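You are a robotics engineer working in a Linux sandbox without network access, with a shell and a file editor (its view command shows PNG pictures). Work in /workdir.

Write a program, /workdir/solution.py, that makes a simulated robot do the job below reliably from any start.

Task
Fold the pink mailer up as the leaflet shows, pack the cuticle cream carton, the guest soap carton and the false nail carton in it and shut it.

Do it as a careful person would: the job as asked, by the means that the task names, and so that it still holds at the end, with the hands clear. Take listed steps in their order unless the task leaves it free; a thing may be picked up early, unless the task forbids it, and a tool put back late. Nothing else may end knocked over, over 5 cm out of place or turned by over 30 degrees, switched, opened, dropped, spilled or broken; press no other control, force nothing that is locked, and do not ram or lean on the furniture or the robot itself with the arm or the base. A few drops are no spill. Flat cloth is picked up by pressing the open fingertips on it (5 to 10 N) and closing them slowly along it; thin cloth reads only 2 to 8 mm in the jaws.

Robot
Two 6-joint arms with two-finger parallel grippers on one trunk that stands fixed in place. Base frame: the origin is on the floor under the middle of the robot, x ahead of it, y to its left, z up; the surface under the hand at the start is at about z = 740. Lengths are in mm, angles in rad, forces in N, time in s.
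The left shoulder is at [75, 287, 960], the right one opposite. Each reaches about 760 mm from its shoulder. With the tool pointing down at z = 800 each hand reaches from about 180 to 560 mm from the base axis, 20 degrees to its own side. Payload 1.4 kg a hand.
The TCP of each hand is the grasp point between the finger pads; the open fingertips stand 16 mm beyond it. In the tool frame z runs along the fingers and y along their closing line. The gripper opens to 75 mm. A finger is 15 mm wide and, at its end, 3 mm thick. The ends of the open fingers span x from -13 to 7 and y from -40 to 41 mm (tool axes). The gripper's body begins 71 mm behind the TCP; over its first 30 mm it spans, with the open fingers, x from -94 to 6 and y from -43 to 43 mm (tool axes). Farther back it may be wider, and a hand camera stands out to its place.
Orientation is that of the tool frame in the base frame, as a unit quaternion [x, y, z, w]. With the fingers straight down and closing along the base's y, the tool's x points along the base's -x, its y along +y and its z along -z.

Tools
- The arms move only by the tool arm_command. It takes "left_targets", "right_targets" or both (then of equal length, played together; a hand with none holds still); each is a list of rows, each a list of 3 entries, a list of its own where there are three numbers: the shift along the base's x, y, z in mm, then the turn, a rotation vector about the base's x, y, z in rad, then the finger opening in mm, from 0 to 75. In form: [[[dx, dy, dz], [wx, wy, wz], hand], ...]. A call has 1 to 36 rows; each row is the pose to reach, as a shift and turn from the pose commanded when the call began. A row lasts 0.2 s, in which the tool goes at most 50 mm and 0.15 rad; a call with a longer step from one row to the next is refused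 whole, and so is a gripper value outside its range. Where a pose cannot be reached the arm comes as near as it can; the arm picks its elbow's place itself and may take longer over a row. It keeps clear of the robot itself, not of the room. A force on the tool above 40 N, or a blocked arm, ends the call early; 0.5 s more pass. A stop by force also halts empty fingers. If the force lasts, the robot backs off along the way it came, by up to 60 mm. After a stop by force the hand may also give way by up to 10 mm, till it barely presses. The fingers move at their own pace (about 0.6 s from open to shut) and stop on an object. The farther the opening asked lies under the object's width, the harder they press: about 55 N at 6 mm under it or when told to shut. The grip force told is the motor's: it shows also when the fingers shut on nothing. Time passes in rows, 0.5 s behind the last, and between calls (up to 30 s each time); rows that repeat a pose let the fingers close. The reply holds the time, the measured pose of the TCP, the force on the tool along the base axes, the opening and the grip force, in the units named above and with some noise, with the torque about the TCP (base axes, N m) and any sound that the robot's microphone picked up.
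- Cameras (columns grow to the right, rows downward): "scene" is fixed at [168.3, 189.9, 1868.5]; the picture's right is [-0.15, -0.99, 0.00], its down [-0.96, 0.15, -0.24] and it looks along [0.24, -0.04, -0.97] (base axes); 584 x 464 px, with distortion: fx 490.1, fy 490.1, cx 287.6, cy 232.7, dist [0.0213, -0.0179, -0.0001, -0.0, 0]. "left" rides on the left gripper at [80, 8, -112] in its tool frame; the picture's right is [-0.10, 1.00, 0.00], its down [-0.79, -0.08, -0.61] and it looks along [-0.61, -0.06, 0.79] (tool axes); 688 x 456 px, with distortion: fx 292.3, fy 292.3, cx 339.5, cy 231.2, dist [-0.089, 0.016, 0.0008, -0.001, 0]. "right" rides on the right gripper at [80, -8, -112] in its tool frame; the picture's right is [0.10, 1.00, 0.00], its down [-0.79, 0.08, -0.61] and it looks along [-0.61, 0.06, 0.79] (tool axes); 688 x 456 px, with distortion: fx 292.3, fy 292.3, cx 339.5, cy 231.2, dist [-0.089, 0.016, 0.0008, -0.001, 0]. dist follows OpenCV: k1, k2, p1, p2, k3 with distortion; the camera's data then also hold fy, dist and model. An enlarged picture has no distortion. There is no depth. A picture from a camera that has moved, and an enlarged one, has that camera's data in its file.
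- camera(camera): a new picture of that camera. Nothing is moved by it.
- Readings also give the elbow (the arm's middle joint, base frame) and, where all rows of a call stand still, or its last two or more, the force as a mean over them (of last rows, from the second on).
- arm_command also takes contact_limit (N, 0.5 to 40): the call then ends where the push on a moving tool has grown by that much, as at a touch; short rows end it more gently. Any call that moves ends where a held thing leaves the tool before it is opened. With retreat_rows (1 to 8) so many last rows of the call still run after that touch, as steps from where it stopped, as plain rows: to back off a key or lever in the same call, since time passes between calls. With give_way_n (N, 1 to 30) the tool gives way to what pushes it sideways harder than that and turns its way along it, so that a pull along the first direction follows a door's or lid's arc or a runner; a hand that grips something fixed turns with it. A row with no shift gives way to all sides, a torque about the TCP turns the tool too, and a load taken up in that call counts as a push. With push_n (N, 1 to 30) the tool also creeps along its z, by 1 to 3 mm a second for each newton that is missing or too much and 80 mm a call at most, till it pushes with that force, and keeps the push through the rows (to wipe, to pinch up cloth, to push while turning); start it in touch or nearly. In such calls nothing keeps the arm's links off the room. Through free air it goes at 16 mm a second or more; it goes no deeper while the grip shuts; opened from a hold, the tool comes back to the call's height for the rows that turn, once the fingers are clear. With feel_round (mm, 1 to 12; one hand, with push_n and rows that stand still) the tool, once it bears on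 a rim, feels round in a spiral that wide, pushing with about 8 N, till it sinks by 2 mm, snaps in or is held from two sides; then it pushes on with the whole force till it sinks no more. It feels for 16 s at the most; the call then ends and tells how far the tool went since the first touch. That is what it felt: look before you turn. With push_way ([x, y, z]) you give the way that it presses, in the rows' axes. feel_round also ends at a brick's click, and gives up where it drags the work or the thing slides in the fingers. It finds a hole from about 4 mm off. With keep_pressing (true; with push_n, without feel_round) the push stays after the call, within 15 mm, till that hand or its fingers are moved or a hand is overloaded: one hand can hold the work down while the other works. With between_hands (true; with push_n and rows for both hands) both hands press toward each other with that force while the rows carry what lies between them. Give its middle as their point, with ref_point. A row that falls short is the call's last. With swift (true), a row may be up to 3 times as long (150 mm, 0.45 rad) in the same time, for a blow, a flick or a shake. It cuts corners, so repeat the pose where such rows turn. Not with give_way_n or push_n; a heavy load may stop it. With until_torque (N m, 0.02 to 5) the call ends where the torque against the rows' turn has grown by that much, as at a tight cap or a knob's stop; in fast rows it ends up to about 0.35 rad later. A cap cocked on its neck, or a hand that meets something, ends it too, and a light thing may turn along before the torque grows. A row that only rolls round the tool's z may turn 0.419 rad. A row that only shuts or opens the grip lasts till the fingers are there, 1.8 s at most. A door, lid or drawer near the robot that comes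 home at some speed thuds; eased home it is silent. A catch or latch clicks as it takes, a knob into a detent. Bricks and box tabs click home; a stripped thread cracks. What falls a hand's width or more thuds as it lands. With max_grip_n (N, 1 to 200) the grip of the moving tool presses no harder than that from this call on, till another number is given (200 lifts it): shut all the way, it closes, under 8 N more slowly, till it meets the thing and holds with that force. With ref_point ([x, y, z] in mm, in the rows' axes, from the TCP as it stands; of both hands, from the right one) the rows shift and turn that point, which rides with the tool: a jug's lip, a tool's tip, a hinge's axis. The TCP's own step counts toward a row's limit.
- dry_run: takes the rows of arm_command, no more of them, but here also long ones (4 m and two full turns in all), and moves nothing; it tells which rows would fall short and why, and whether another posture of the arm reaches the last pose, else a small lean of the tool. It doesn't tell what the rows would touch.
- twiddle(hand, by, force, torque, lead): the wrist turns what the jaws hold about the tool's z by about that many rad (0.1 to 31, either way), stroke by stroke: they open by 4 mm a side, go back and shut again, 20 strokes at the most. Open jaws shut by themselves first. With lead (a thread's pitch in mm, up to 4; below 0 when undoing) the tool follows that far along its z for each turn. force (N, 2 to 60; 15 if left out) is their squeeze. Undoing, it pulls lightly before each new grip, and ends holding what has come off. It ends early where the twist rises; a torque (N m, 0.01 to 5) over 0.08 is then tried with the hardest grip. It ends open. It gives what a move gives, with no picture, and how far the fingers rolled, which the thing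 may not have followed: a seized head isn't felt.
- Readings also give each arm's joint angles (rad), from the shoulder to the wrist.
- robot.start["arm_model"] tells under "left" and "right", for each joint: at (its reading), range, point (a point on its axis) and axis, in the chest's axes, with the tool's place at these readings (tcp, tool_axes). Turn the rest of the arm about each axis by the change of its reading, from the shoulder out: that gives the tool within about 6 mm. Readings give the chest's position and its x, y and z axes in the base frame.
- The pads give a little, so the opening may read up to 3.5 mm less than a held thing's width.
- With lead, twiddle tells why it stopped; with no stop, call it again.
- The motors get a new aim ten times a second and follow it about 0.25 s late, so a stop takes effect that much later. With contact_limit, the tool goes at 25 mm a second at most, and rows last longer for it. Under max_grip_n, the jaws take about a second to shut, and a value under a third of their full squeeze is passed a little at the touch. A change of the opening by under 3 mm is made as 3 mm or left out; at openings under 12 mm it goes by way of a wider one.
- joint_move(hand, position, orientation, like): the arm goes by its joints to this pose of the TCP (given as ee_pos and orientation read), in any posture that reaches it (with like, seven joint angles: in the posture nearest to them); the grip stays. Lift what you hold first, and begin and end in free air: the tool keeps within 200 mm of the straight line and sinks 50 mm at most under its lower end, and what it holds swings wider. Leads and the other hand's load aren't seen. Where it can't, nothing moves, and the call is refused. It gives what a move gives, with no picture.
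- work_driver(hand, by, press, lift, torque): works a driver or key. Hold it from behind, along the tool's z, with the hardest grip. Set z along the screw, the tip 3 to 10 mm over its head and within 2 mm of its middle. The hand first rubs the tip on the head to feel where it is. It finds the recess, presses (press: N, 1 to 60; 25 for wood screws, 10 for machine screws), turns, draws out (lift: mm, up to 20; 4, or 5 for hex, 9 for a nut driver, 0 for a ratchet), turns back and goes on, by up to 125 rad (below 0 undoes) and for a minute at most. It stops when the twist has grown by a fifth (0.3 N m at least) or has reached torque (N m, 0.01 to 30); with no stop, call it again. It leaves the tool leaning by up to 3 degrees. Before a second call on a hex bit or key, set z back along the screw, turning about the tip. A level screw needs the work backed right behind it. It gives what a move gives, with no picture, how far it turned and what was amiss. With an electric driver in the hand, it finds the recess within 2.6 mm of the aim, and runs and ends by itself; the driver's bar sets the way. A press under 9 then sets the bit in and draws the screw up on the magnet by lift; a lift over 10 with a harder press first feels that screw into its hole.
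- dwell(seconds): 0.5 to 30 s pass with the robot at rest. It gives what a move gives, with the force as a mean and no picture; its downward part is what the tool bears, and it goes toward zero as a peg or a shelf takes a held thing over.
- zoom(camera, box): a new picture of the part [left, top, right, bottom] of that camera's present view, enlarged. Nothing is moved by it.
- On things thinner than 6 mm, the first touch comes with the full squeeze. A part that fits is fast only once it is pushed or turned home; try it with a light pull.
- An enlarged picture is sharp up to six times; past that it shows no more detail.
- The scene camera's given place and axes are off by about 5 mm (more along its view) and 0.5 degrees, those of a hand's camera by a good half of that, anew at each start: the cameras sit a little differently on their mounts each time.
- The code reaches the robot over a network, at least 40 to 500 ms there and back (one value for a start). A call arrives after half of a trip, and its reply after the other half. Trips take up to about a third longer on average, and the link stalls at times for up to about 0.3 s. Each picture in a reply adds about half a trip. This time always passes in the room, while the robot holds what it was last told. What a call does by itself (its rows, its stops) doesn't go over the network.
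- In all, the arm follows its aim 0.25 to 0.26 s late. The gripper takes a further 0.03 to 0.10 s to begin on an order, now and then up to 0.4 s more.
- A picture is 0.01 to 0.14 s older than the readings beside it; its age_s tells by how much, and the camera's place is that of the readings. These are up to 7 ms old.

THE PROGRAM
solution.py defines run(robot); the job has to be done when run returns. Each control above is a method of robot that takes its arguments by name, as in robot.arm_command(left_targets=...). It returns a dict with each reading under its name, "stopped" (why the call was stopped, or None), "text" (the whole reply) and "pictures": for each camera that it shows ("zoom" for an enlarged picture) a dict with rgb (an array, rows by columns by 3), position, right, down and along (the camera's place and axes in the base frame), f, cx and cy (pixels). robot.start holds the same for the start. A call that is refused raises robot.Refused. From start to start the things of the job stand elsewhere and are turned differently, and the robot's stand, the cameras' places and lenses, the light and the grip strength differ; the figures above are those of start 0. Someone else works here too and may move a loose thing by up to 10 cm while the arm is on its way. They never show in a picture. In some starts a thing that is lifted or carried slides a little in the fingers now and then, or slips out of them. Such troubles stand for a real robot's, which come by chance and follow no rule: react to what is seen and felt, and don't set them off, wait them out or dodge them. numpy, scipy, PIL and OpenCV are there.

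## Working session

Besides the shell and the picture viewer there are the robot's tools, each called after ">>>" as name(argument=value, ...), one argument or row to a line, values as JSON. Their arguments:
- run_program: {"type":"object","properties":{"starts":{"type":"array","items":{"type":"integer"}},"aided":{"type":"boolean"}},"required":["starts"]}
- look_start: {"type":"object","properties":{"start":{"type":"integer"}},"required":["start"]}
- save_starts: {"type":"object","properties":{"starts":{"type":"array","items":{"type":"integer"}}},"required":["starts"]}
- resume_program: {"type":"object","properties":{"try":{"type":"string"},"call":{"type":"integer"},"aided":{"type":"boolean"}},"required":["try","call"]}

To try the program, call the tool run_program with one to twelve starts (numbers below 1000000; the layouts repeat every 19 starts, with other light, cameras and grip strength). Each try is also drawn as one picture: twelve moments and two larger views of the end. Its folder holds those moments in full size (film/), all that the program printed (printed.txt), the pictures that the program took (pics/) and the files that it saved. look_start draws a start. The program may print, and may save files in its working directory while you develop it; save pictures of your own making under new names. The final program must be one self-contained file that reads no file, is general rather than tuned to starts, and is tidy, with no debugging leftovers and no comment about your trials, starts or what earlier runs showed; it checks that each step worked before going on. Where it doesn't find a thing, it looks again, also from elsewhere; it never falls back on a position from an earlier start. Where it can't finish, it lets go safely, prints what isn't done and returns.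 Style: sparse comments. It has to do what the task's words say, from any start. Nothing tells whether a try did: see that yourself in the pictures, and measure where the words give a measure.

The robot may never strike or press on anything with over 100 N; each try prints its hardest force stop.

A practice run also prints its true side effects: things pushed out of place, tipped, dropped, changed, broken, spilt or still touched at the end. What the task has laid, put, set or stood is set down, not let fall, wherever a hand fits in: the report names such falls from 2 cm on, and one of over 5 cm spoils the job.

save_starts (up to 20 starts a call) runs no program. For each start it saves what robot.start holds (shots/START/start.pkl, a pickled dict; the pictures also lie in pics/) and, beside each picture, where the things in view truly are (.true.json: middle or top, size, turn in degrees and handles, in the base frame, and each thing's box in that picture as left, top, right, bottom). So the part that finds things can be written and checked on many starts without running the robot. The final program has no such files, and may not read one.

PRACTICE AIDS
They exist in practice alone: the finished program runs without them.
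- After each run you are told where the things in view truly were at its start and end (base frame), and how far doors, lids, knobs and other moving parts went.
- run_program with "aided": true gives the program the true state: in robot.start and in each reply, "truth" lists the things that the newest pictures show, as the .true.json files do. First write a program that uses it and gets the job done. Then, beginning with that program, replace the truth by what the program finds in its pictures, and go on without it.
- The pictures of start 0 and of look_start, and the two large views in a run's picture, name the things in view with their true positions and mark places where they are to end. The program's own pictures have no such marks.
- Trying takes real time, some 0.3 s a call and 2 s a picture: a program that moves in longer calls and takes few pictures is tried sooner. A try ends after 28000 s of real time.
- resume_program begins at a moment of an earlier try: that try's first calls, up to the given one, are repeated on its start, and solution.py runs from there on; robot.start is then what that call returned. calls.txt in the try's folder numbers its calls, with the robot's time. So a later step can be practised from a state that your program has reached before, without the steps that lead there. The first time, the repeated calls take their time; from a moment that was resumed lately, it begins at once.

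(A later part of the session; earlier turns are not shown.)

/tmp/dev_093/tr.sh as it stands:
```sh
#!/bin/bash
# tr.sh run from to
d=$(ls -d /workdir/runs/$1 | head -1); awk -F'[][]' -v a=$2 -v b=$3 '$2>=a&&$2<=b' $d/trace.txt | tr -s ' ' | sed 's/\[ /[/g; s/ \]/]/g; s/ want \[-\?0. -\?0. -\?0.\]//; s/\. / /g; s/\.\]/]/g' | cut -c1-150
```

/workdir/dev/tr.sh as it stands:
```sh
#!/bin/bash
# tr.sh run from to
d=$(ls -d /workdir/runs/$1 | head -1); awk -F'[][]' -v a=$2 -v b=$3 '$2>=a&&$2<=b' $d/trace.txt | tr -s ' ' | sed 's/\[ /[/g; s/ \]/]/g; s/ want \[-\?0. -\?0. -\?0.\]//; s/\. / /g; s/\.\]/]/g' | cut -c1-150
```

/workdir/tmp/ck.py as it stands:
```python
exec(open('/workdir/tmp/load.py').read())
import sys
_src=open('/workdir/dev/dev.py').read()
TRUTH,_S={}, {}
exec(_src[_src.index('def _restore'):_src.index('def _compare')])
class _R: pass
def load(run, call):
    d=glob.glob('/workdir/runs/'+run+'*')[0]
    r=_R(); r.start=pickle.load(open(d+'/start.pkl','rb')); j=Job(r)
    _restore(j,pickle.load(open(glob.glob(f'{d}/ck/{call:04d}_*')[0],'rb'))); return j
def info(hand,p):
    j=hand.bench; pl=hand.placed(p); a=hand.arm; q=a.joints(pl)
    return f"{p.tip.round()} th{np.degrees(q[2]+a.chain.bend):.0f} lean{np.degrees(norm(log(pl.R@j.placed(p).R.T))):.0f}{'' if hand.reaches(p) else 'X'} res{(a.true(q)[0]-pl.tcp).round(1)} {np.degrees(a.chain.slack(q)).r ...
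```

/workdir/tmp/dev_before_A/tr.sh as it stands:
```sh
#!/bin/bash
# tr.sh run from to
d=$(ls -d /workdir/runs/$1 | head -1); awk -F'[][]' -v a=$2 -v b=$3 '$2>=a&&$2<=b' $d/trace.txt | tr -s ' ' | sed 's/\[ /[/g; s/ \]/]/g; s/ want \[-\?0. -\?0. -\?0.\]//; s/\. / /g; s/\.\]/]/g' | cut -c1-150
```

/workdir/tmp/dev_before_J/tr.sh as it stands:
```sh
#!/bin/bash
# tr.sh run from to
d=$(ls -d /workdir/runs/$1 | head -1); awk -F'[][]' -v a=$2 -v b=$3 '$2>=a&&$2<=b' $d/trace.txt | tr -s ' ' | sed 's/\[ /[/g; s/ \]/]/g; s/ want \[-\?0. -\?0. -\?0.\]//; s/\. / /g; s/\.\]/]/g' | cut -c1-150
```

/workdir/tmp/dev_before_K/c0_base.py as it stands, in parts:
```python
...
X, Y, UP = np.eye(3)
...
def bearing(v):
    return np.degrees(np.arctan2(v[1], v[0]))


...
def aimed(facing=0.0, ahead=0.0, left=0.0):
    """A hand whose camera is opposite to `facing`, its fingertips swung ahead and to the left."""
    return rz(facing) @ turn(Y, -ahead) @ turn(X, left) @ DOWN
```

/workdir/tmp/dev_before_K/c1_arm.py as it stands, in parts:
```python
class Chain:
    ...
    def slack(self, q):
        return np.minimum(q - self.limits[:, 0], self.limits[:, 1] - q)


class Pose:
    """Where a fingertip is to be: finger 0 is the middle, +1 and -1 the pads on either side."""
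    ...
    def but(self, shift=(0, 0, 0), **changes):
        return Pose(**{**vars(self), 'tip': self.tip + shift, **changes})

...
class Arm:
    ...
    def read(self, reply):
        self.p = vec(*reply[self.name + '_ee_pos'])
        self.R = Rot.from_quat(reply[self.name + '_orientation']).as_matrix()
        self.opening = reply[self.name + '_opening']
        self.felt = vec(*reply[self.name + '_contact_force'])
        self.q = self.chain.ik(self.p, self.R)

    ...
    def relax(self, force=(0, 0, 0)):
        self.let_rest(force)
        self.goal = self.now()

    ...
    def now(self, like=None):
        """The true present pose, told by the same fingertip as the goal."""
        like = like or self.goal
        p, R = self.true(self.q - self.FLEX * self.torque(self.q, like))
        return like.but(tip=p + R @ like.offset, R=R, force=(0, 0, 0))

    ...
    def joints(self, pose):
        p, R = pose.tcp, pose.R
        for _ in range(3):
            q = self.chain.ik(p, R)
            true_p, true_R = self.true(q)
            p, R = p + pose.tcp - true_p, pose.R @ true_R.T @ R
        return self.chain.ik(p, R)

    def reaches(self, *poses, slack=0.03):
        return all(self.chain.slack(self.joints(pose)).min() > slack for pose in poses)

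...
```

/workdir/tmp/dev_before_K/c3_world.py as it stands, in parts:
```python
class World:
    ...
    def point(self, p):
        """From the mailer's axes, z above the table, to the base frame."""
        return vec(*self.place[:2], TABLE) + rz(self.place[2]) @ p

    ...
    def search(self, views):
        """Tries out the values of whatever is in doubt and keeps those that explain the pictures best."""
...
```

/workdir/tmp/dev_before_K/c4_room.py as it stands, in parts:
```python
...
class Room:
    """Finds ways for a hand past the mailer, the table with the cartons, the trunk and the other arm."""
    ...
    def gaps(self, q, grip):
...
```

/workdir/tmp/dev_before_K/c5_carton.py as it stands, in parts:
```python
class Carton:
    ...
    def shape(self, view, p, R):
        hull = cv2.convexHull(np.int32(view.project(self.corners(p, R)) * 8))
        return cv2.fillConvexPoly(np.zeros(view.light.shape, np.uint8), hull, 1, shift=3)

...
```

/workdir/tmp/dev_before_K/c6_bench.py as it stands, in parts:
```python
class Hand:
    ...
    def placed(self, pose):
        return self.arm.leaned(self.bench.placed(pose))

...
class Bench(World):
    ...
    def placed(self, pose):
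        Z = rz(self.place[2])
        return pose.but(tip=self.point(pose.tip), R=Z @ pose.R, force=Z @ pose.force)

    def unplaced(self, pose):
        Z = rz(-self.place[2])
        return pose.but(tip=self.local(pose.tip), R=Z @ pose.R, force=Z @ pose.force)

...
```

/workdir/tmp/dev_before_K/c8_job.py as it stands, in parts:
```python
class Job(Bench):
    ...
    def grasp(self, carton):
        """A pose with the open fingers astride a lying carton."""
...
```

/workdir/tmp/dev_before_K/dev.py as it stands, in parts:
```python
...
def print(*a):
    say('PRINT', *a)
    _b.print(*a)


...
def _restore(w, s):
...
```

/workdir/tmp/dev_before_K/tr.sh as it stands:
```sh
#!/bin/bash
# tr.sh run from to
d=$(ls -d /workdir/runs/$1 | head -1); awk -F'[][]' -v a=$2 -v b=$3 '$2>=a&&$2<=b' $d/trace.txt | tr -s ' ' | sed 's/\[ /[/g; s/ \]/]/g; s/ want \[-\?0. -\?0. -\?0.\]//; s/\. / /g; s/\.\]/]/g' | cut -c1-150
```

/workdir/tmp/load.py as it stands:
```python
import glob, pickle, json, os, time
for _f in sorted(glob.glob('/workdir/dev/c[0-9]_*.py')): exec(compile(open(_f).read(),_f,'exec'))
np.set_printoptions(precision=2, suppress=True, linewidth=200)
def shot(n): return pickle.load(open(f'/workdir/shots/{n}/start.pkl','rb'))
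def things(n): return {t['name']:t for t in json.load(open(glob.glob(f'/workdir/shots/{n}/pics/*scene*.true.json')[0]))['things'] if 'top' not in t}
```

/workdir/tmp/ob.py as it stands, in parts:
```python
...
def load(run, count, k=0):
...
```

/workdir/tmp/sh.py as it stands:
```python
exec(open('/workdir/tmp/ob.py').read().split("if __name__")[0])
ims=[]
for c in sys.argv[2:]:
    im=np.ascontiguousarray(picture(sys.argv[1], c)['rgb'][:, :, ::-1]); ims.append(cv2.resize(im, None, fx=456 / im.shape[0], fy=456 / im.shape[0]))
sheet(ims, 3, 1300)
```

```bash
cd /workdir; cat > tmp/t38.py <<'E'
import sys
sys.argv=['x']
exec(open('/workdir/tmp/ob.py').read().split("if __name__")[0])
w,views,s=load('105_start38',110)
a=w.arms.right
print('before',np.degrees(a.q), np.degrees(a.chain.slack(a.q)))
w.x[:]=s['after']
print('err',np.degrees(a.error[:6]),a.error[11:14],a.error[20])
a.goal=a.now()
q=a.joints(a.goal)
print(np.degrees(q),np.degrees(a.chain.slack(q)), np.degrees(a.chain.limits).T, np.degrees(a.chain.bend))
pose = w.unplaced(Pose(w.point(0 * X) + (20, -90, 100), aimed(30, 20, 25)))
print(w.right.reaches(pose))
way=Room(w.right).way(w.right.placed(pose))
for p in way: print(p.tip, np.degrees(a.chain.slack(a.joints(p))))
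a.relax()
print(np.degrees(a.chain.slack(a.joints(a.goal))))
E
python3 tmp/t38.py
```

```text
before [ 52.94  45.43 -65.68   5.42   2.36   7.18] [120.06  56.46  -4.42  10.93  85.65 110.82]
err [-0.47  0.53  0.41  2.08 -0.58 -3.04] [ 1.1   2.04 -0.58] 5.579327023880978
[ 52.94  45.62 -66.08   5.62   2.36   7.18] [120.06  56.27  -4.81  10.73  85.65 110.82] [[-148.   -104.11  -61.27 -159.65  -87.99 -118.  ]
 [ 173.    101.89   78.5    16.35   88.01  118.  ]] 78.45602907120414
True
[371.31 168.47 840.  ] [122.79  65.81  28.55  49.96  70.02 102.03]
[120.06  56.27  -4.81  10.73  85.65 110.82]
```

```bash
cd /workdir; grep -n '==' runs/105_start55/log.txt | cut -c1-60 | tail -12; awk -F'[][]' '$2>=0' runs/105_start55/log.txt | awk '/== lock_side_-1/{f=1} f' | sed -E 's/ +/ /g' | cut -c1-190 | head -48
```

```text
101:[585] == tuck_ear_-1_front t=925 cpu=30
107:[634] == tuck_ear_-1_back t=996 cpu=31
112:[674] == peel_side_-1 t=1057 cpu=33
115:[700] == raise_side_-1 t=1100 cpu=34
118:[725] == lock_side_-1 t=1138 cpu=35
123:[758] == pack_0 t=1195 cpu=37
134:[816] == pack_1 t=1302 cpu=42
143:[867] == pack_2 t=1378 cpu=44
149:[893] == fold_wing_-1 t=1414 cpu=45
153:[927] == fold_flap t=1479 cpu=47
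157:[944] == fold_wing_1 t=1510 cpu=48
161:[983] == shut t=1576 cpu=50
[725] == lock_side_-1 t=1138 cpu=35
[728] obs r+s 0.85 0.0s [359. 263. 15.] d(-1,-3,0.4)
[750] seat_side<lock_side heard: click
[755] obs r+s 0.84 0.2s [359. 262. 15.] d(0,-3,0.6) outerR=90~0/90 topR=94~4/95 innerR=86~4/84
[758] obs r+s 0.77 0.4s [359. 262. 14.] d(0,-3,0.5)
[758] == pack_0 t=1195 cpu=37
[758] carry [347. 158. -10.]
[773] obs s 0.74 0.1s [348. 156. -10.] d(2,-5,0.3)
[781] locate green right True d[-1.6 -1.9 -0.5] 1 tilt 0
[786] locate green right True d[-1.4 -2.9 -0.5] 1 tilt 0
[799] obs r+s 0.12 REJECTED 0.1s [348. 156. -10.] d(3,-37,-0.7)
[799] obs r+s 0.14 REJECTED 0.7s [348. 156. -10.] d(3,-37,-0.7)
[806] locate green scene True d[ 5.3 -29.2 0.5] -5 tilt 0
[806] PRINT Trying again: the mailer cannot be made out.
[811] obs l+s 0.59 2.1s [348. 188. -9.] d(3,-5,1.3) front=61~2/89! lid=-4~1/-1!
[815] obs r+s 0.72 0.2s [347. 188. -9.] d(2,-5,0.9) front=89~0/89 lid=-4~1/-1!
[816] == pack_1 t=1302 cpu=42
[816] carry [347. 158. -10.]
[819] obs l+s 0.80 0.0s [347. 188. -9.] d(2,-5,0.8)
[840] obs s 0.79 0.1s [348. 157. -10.] d(1,-5,-0.0)
[848] locate orange right True d[-0.3 -1.4 0. ] -0 tilt 0
[860] obs r+s 0.66 0.0s [348. 157. -10.] d(1,-5,-0.1)
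[860] follow orange right True d[ 0. -1.3 -1.2] 1 tilt 0
[867] obs r+s 0.67 0.0s [348. 158. -10.] d(1,-4,-0.1)
[867] follow orange right True d[-0.9 -1.8 0. ] 2 tilt 0
[867] == pack_2 t=1378 cpu=44
[871] locate purple right True d[-0.3 -0.5 -0.5] -0 tilt 0
[883] obs r+s 0.48 0.0s [348. 158. -10.] d(1,-4,-0.1)
[883] follow purple right True d[ 0.2 -2.5 -1.7] 1 tilt 1
[893] obs r+s 0.69 0.0s [348. 159. -10.] d(1,-3,-0.1)
[893] follow purple right True d[-1. -1.4 0.5] -0 tilt 0
[893] == fold_wing_-1 t=1414 cpu=45
[898] obs l+s 0.79 0.0s [348. 158. -10.] d(1,-4,-0.1)
[908] obs r+s 0.85 0.0s [348. 158. -10.] d(1,-4,-0.1)
[927] obs r+s 0.79 0.2s [348. 158. -10.] d(1,-5,-0.3) wingR=87~1/87
[927] == fold_flap t=1479 cpu=47
[930] obs r+s 0.78 0.0s [348. 159. -10.] d(1,-4,-0.2)
[941] obs r+s 0.79 0.2s [350. 158. -9.] d(0,-5,0.3) lid=-14~0 flap=55~6
[944] obs r+s 0.80 0.2s [350. 158. -9.] d(0,-5,0.3) flap=57~6
[944] == fold_wing_1 t=1510 cpu=48
[950] obs r+s 0.75 0.1s [350. 159. -9.] d(0,-4,0.3)
[961] obs l+s 0.72 0.0s [350. 159. -9.] d(0,-4,0.3)
[983] obs l+s 0.75 0.4s [351. 158. -8.] d(1,-5,0.6) lid=-4~0 wingL=90~9
[983] == shut t=1576 cpu=50
[986] obs l+s 0.74 0.3s [351. 158. -8.] d(1,-5,0.6) flap=55~0 wingL=93~0/93
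[1005] obs r+s 0.75 0.0s [351. 159. -8.] d(1,-4,0.6)
[1024] lid tip [-14.8 -12.9 65.2]
[1030] obs r+s 0.84 0.3s [350. 160. -9.] d(-0,-2,0.5) lid=90~3/91 flap=86~7/88
```

```bash
cd /workdir; bash dev/tr.sh 105_start55 786 806 | cut -c1-150; python3 tmp/ob.py 105_start55 799.0 799.1
```

```text
[787] pick<pack r tip [15.5 -178.2 38.6] err [4.6 7.2 3.6] F [0.3 -1.6 6] g 42.6 
[788] settle<pick r tip [17.4 -177.7 38] err [6.5 7.7 2.9] F [-0.6 -4.2 8.6] g 42.7 
[789] settle<pick r tip [17.1 -178.3 37.5] err [6.2 7.1 2.4] F [0.8 -2.2 10.3] g 42.7 
[790] settle<pick r tip [16.8 -179.6 37.5] err [5.8 5.8 2.4] F [-0.9 -4.2 11.1] g 42.7 
[791] pick<pack r tip [-0 -199 4.8] err [-10.9 -13.6 -5.2] F [0.2 -1.2 1.5] g 42.6 
[792] pick<pack r tip [0.4 -199 3.8] err [-10.5 -13.6 -6.3] F [-0.6 -2.2 1.1] g 25.0 
[793] pick<pack r tip [-0 -197.7 43.9] err [-11 -12.2 -6.2] F [-0.5 -0.1 -2.9] g 25.0 
[794] go<pack r tip [-6.9 -3.7 85.2] err [-2.9 -3.7 0.2] F [-3.5 -7.1 -0.6] g 25.0 
[795] settle<pack r tip [-3.5 2.8 86.4] err [0.5 2.8 1.4] F [-3 -6.2 -0.9] g 25.0 
[796] settle<pack r tip [-5 -2 80.8] err [-1 -2 -4.2] F [2.7 6.2 -0.1] g 25.0 
[797] settle<pack r tip [-4.6 -1.3 81.9] err [-0.6 -1.3 -3.1] F [0.9 1.2 -0.6] g 25.0 
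[801] put_back<pack r tip [-4.5 -2.5 7.7] err [0.2 -1.2 1.7] F [-1.5 -3.3 1] g 25.0 
[802] put_back<pack r tip [-3.3 -5.3 6.7] err [1.1 -2.8 -1.1] F [2.7 7.2 -2.5] g 32.9 
[803] leave<put_back r tip [0.1 -3.1 76.9] err [3.4 2.2 0.3] F [-0.3 1.2 -2.3] g 32.9 
[804] go<park r tip [66.6 -534.3 190.7] err [-3.4 -1.4 1.2] F [2.6 -1 0.4] g 75.0 
[805] go<park r tip [37.2 -578.5 191.9] err [-2.6 -1.2 1.9] F [2.8 -1.1 1.4] g 75.0 
prior {'floor': '-0~-0', 'front': '89~0', 'back': '90~0', 'lid': '-1~0', 'flap': '0~0', 'fearL': '90~0', 'bearL': '90~0', 'wingL': '0~0', 'outerL': '90~0', 'topL': '94~0', 'innerL': '86~0', 'fearR': '90~0', 'bearR': '90~0', 'wingR': '0~0', 'outerR': '90~0', 'topR': '94~0', 'innerR': '86~0'}
False [348.14 155.75  -9.71] d(3,-37,-0.7)
prior {'floor': '-0~-0', 'front': '89~12', 'back': '90~12', 'lid': '-1~12', 'flap': '0~12', 'fearL': '90~0', 'bearL': '90~0', 'wingL': '0~12', 'outerL': '90~0', 'topL': '94~0', 'innerL': '86~0', 'fearR': '90~0', 'bearR': '90~0', 'wingR': '0~0', 'outerR': '90~0', 'topR': '94~0', 'innerR': '86~0'}
False [348.14 155.75  -9.71] d(3,-37,-0.7)
```

View /workdir/tmp/a.png

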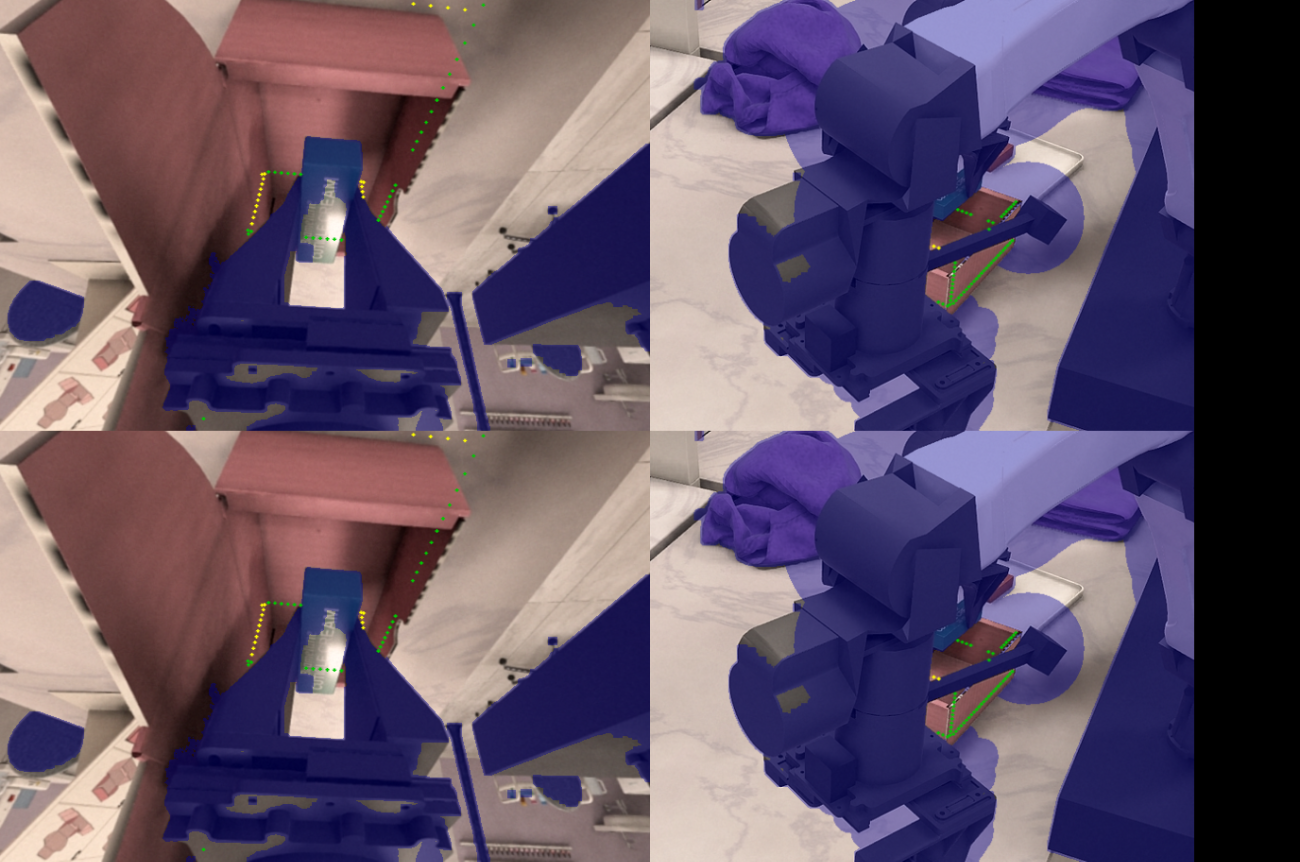

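```bash
cd /workdir; bash dev/tr.sh 105_start55 770 786 | cut -c1-150; python3 tmp/sh.py 105_start55 773 781 786; cat > tmp/t55.py <<'E'
exec(open('/workdir/tmp/ck.py').read())
import pickle
j=load('105_start55',758)
s=pickle.load(open(sorted(glob.glob('/workdir/runs/105_start55/obs/0799_*'))[0],'rb'))
_restore(j,s)
g=j.cartons[0]
print(j.place, [ (c.p.round(), bearing(c.R[:,0]).round()) for c in j.cartons])
pose=j.grasp(g); h=j.right
for dz in (0,25,45):
    p=pose.but(UP*dz); print(info(h,p), Room(h).gaps(h.arm.joints(h.placed(p)),p.grip))
print(pose.R, bearing(-pose.R[:,0]))
E
python3 tmp/t55.py
```

```text
[770] land<carry l tip [-27.1 84.2 31.7] err [0.3 0.3 3.2] F [0.7 0.4 10] g 9.0 
[771] land<carry l tip [-27.1 83.7 32.2] err [-1.4 -0.5 -0.5] want [0 0 -20] F [0.2 0.5 6.4] g 9.0 
[772] bear<carry l tip [-26 84 32.9] err [-0.3 -0.2 1.3] want [0 0 -20] F [-2.4 0.2 19.7] g 9.0 
[774] free<park l tip [-24.7 86.1 36.2] err [2 0.3 3.3] F [-0.6 0.7 0.2] g 34.0 
[775] leave<free l tip [-61.4 84.9 89.5] err [3.4 -1.2 1.3] F [2 -0.1 -0.1] g 34.0 
[776] go<park l tip [-190.8 420.5 192.6] err [0.6 2.5 2.6] F [-1.9 -5.3 -1.6] g 74.6 
[777] go<pick r tip [-4.7 -204.1 54.7] err [1.3 1.2 -0.3] F [0.7 -0.7 2.3] g 42.6 
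[778] settle<pick r tip [-6.1 -205.4 53.8] err [-0 -0.1 -1.3] F [0.7 0.6 1.5] g 42.6 
[779] settle<pick r tip [-6.5 -205.5 53.7] err [-0.4 -0.2 -1.4] F [1.3 1.6 -1] g 42.6 
[780] settle<pick r tip [-6 -203.2 55.1] err [0 2.1 0] F [-0.5 -1.1 -1.6] g 42.6 
[782] go<pick r tip [11.9 -184.8 58.1] err [1.4 -0.3 3] F [-2.6 -2.3 1.1] g 42.6 
[783] settle<pick r tip [9.5 -187.4 55.1] err [-1.1 -2.9 0] F [-0 1.3 -0.1] g 42.6 
[784] settle<pick r tip [10.2 -186.1 55.1] err [-0.3 -1.6 0.1] F [-0.5 -1.7 1] g 42.6 
[785] settle<pick r tip [10.9 -184 55.4] err [0.4 0.5 0.3] F [1.1 0.5 0.1] g 42.6 
[348.14 155.75  -9.71] [(array([328., -29., 752.]), np.float64(76.0)), (array([361., -58., 752.]), np.float64(71.0)), (array([414., -74., 752.]), np.float64(75.0))]
[  11. -185.   10.] th100 lean0 res[-0.  0.  0.] [129.  85.  56.  72.  77.  88.] [  4.22 -16.16  91.06 451.16]
[  11. -185.   35.] th99 lean0 res[-0.  0.  0.] [129.  89.  57.  67.  77.  88.] [ 12.74   8.84  95.9  443.58]
[  11. -185.   55.] th98 lean0 res[-0.  0.  0.] [129.  92.  59.  63.  77.  88.] [ 12.81  28.84  95.9  438.31]
[[-0.07 -1.    0.03]
 [-0.94  0.08  0.34]
 [-0.34  0.   -0.94]] 85.67177640613758
```

View /workdir/tmp/a.png

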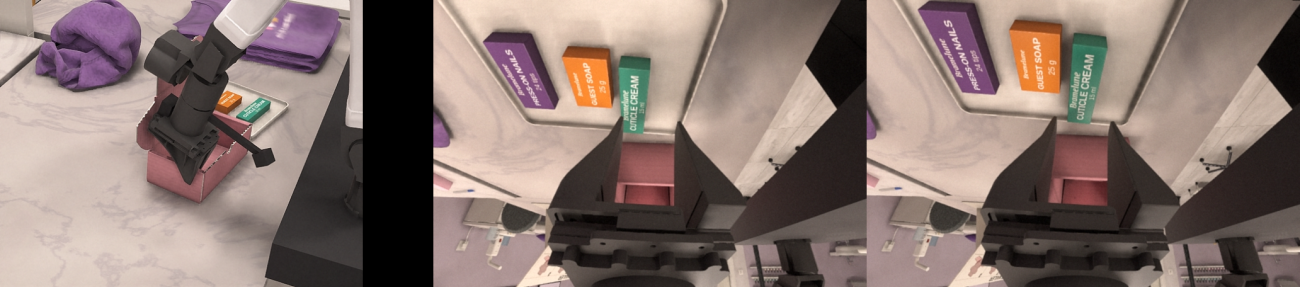

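```bash
cd /workdir; awk -F'[][]' '$2<=40' runs/105_start52/log.txt | sed -E 's/ +/ /g' | cut -c1-120; grep -c REJ runs/105_start52/log.txt; grep -E 'obs' runs/105_start52/log.txt | awk '{print $3,$4}' | sort | awk '{s[$1]+=$2;n[$1]++} END{for(k in s)print k,s[k]/n[k],n[k]}'; grep REJ runs/105_start40/log.txt | cut -c1-100; python3 tmp/ob.py 105_start52 2 3; cp tmp/a.png tmp/b.png;  python3 tmp/ob.py 105_start40 12 133
```

```text
[1] == measure t=4 cpu=1
[3] obs s 0.44 REJECTED 0.1s [308. 296. -8.] d(1,13,1.0)
[3] PRINT Trying again: the flat mailer cannot be found.
[5] == measure t=6 cpu=1
[7] obs s 0.45 0.1s [304. 295. -9.] d(-3,12,-0.3)
[8] locate green scene False 
[10] locate green right True d[ 3.4 15.2 -0.5] 2 tilt 0
[12] locate orange scene False 
[14] locate orange right True d[ 3.2 17.9 0. ] 1 tilt 0
[16] locate purple scene False 
[18] locate purple right True d[ 3.5 22.3 -0.5] 3 tilt 0
[22] obs l 0.76 0.0s [305. 295. -9.] d(-2,12,-0.3)
[25] obs l 0.77 0.0s [305. 294. -9.] d(-2,11,-0.4)
[28] obs l 0.77 0.0s [306. 294. -9.] d(-1,11,-0.3)
[31] obs l 0.73 0.0s [305. 294. -9.] d(-2,11,-0.2)
[33] obs s 0.49 0.0s [306. 294. -9.] d(-1,11,-0.3)
[33] swivel -6.0 [396. 256.]
[36] obs l+s 0.65 0.1s [307. 295. -9.] d(-0,12,-0.2)
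1
r+s 0.759333 30
l 0.760833 12
l+s 0.794359 39
r 0.792857 7
s 0.614444 9
[12]   obs l 0.31 REJECTED 0.0s [443. 193. -38.] d(7,-2,-0.3)
[133]   obs l 0.27 REJECTED 0.0s [357. 257. -17.] d(10,-3,-0.3)
[136]   obs l 0.23 REJECTED 0.0s [357. 257. -17.] d(10,-3,-0.3)
[155]   obs l 0.34 REJECTED 0.0s [357. 257. -17.] d(10,-3,-0.3)
prior {'floor': '0~0', 'back': '-0~-0'}
False [443.14 193.38 -38.26] d(7,-2,-0.3)
prior {'floor': '-0~-0', 'front': '-0~0', 'back': '-0~-0', 'lid': '0~0', 'bearL': '0~0', 'outerL': '0~0', 'bearR': '-0~0', 'outerR': '0~-0'}
False [356.63 257.2  -17.34] d(10,-3,-0.3)Traceback (most recent call last):
  File "/workdir/tmp/ob.py", line 34, in <module>
    w, views, s = load(sys.argv[1], *map(int, c.split('.')))
                  ~~~~^^^^^^^^^^^^^^^^^^^^^^^^^^^^^^^^^^^^^^
  File "/workdir/tmp/ob.py", line 12, in load
    s = pickle.load(open(sorted(glob.glob(f'/workdir/runs/{run}/obs/{count:04d}_*'), key=lambda f: int(f.split('_')[-1][:-4]))[k], 'rb'))
                         ~~~~~~~~~~~~~~~~~~~~~~~~~~~~~~~~~~~~~~~~~~~~~~~~~~~~~~~~~~~~~~~~~~~~~~~~~~~~~~~~~~~~~~~~~~~~~~~~~~~~~^^^
IndexError: list index out of range
```

View /workdir/tmp/b.png

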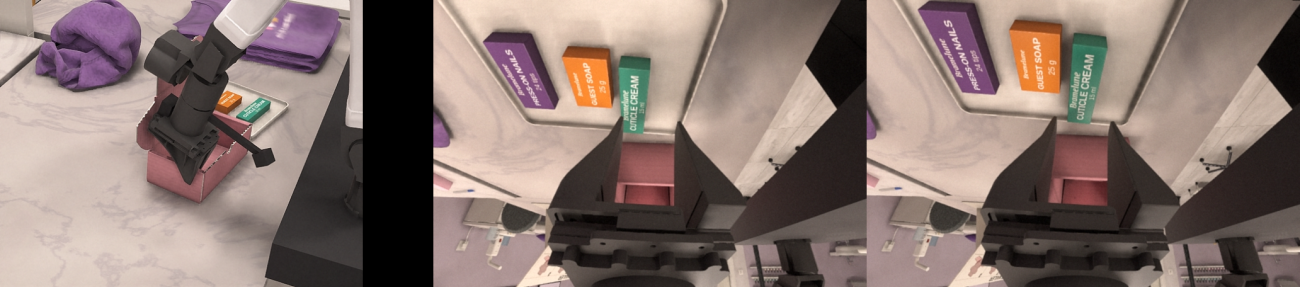

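View /workdir/tmp/a.png

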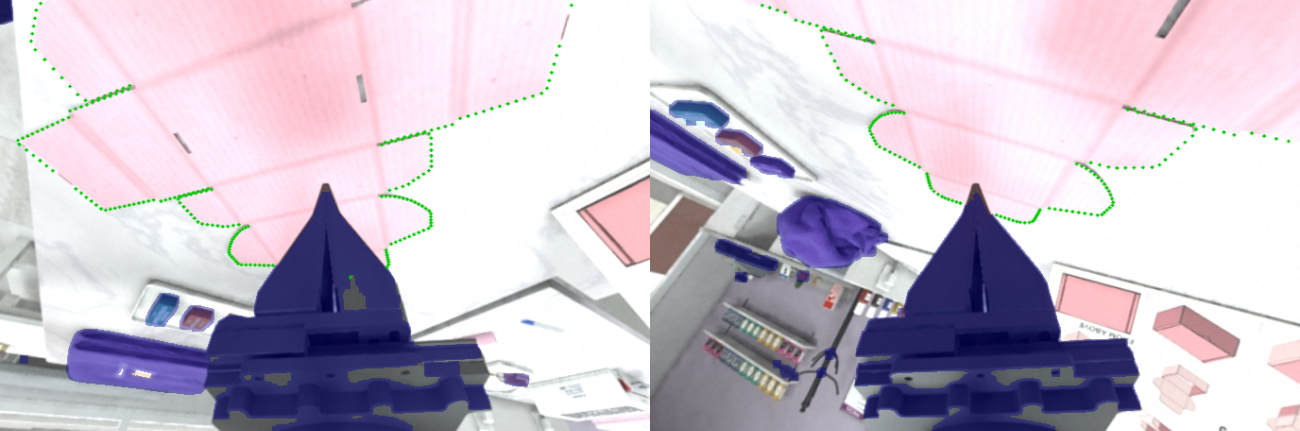

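```bash
cd /workdir; python3 tmp/ob.py 105_start52 3; cp tmp/a.png tmp/b.png; python3 tmp/sh.py 105_start52 2 8; cat tmp/sharetest.py
```

```text
prior {}
False [308. 296.  -8.] d(1,13,1.0)
import sys
args=sys.argv[1:]; sys.argv=sys.argv[:1]
src=open('/workdir/tmp/ob.py').read()
exec(src[:src.index("if __name__")])
_f=World.fit
def fit(self,v):
    p,f=_f(self,v); _S['share']=f.sum()/(p.sum()+10); return p,f
World.fit=fit
for run in args:
    out=[]
    for f in sorted(glob.glob(f'/workdir/runs/{run}/obs/*'))[:60]:
        c=int(f.split('/')[-1][:4])
        try: w,views,s=load(run,c)
        except Exception as e: continue
        w.observe(views,*s['args'][0],**s['args'][1]); out.append(f"{_S['share']:.2f}"[2:])
    print(run,' '.join(out))
```

View /workdir/tmp/b.png

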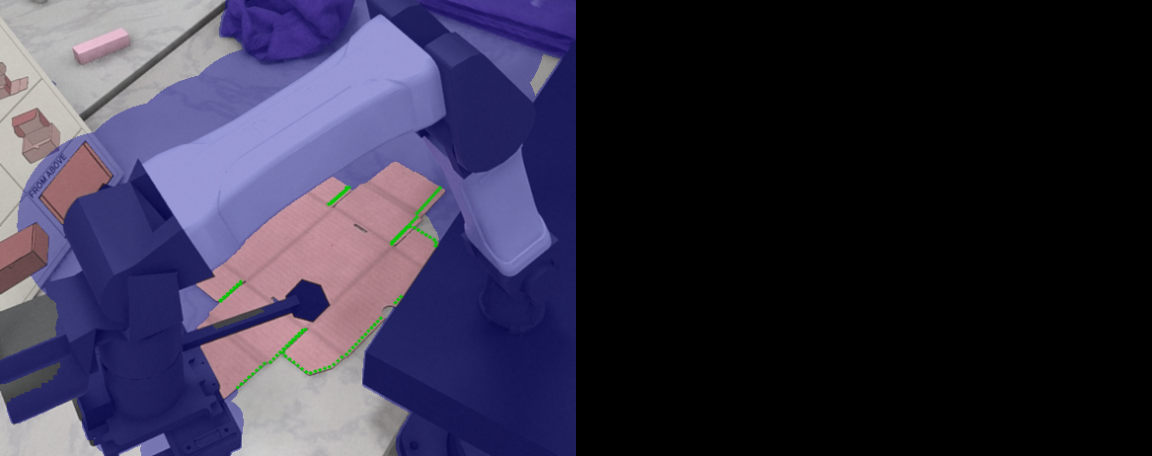

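View /workdir/tmp/a.png

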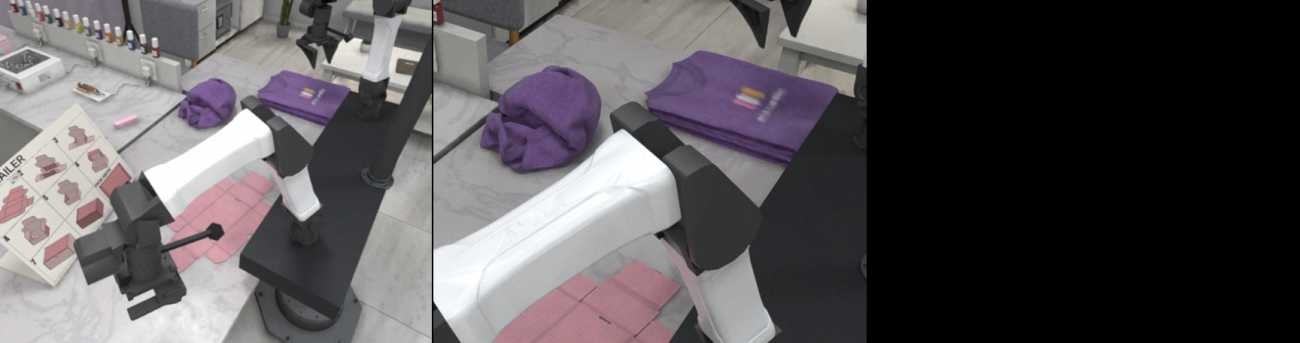

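```bash
cd /workdir; cat > tmp/cams.py <<'E'
import glob,pickle,re,numpy as np
seen={}
for f in glob.glob('/workdir/runs/*/start.pkl')+glob.glob('/workdir/shots/*/start.pkl'):
    n=int(re.search(r'(?:start|shots/)(\d+)',f)[1])
    if n in seen: continue
    try: s=pickle.load(open(f,'rb'))
    except Exception: continue
    p=s['pictures']['scene']
    seen[n]=(np.round(p['position']),np.round(p['along'],2),round(p['f']),p['rgb'].shape[:2])
for n in sorted(seen,key=lambda n:(n%19,n)): print(n%19,n,*seen[n])
E
python3 tmp/cams.py
```

```text
0 0 [ 168.  190. 1868.] [ 0.24 -0.04 -0.97] 490 (464, 584)
0 19 [ 141.  286. 1851.] [ 0.27 -0.12 -0.96] 466 (464, 584)
0 38 [-630.  870. 2102.] [ 0.6 -0.4 -0.7] 624 (464, 584)
1 1 [ 122.  546. 2207.] [ 0.22 -0.29 -0.93] 568 (464, 584)
2 2 [  55.  302. 2297.] [ 0.3  -0.15 -0.94] 526 (464, 584)
2 21 [ 226.  937. 1544.] [ 0.35 -0.69 -0.63] 503 (464, 584)
2 40 [ 244.  317. 1974.] [ 0.27 -0.14 -0.95] 461 (464, 584)
3 3 [ 394.  884. 1722.] [ 0.15 -0.58 -0.8 ] 472 (464, 584)
3 22 [ 407. 1071. 1484.] [ 0.14 -0.77 -0.63] 497 (464, 584)
4 4 [ 180.  324. 1880.] [ 0.23 -0.15 -0.96] 420 (464, 584)
4 23 [ 381.  982. 1465.] [ 0.1  -0.76 -0.64] 521 (464, 584)
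5 5 [-120.  856. 1434.] [ 0.59 -0.58 -0.56] 448 (464, 584)
6 6 [ 139.  416. 1949.] [ 0.27 -0.18 -0.95] 400 (464, 584)
6 25 [ 258.  530. 1873.] [ 0.18 -0.25 -0.95] 441 (464, 584)
7 7 [ 301.  335. 1930.] [ 0.18 -0.16 -0.97] 399 (464, 584)
7 45 [ 220.  378. 1962.] [ 0.24 -0.19 -0.95] 415 (464, 584)
8 8 [  -5.  497. 1828.] [ 0.35 -0.26 -0.9 ] 406 (464, 584)
9 9 [ 104.  386. 1904.] [ 0.27 -0.13 -0.95] 420 (464, 584)
9 47 [  74.  598. 1847.] [ 0.34 -0.35 -0.87] 435 (464, 584)
10 10 [ 166.  452. 1930.] [ 0.29 -0.21 -0.94] 395 (464, 584)
10 29 [ 446. 1022. 1588.] [ 0.08 -0.7  -0.71] 455 (464, 584)
11 11 [ 174.  341. 1884.] [ 0.28 -0.19 -0.94] 451 (464, 584)
11 49 [ 199.  478. 1846.] [ 0.29 -0.34 -0.9 ] 477 (464, 584)
12 12 [ 102.  323. 2238.] [ 0.23 -0.17 -0.96] 564 (464, 584)
12 31 [ 233.  368. 1838.] [ 0.19 -0.25 -0.95] 423 (464, 584)
12 50 [ 268.  360. 1847.] [ 0.16 -0.25 -0.95] 435 (464, 584)
13 13 [ 269.  580. 1912.] [ 0.2  -0.28 -0.94] 416 (464, 584)
13 32 [ 202.  461. 1999.] [ 0.2  -0.13 -0.97] 439 (464, 584)
13 51 [ 255.  588. 1908.] [ 0.21 -0.28 -0.94] 414 (464, 584)
14 14 [ 179.  -32. 1848.] [ 0.08  0.21 -0.97] 343 (464, 584)
14 33 [ -54.  933. 1442.] [ 0.43 -0.68 -0.59] 467 (464, 584)
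14 52 [ -22.  843. 1566.] [ 0.38 -0.59 -0.71] 462 (464, 584)
15 15 [ 232.  499. 1936.] [ 0.22 -0.25 -0.94] 447 (464, 584)
15 34 [ 211.  551. 1847.] [ 0.26 -0.31 -0.91] 420 (464, 584)
15 53 [  44.  456. 2293.] [ 0.27 -0.17 -0.95] 560 (464, 584)
16 16 [  71.  908. 1426.] [ 0.39 -0.73 -0.56] 469 (464, 584)
16 54 [-483. 1168. 2000.] [ 0.52 -0.58 -0.63] 624 (464, 584)
17 17 [-135.  896. 1604.] [ 0.5  -0.49 -0.71] 419 (464, 584)
17 36 [ 116.  487. 1972.] [ 0.25 -0.15 -0.96] 419 (464, 584)
17 55 [  85. 1132. 1485.] [ 0.35 -0.7  -0.62] 461 (464, 584)
18 18 [  -4.  654. 2176.] [ 0.27 -0.29 -0.92] 569 (464, 584)
18 37 [ 164.  471. 1889.] [ 0.2  -0.22 -0.96] 410 (464, 584)
```

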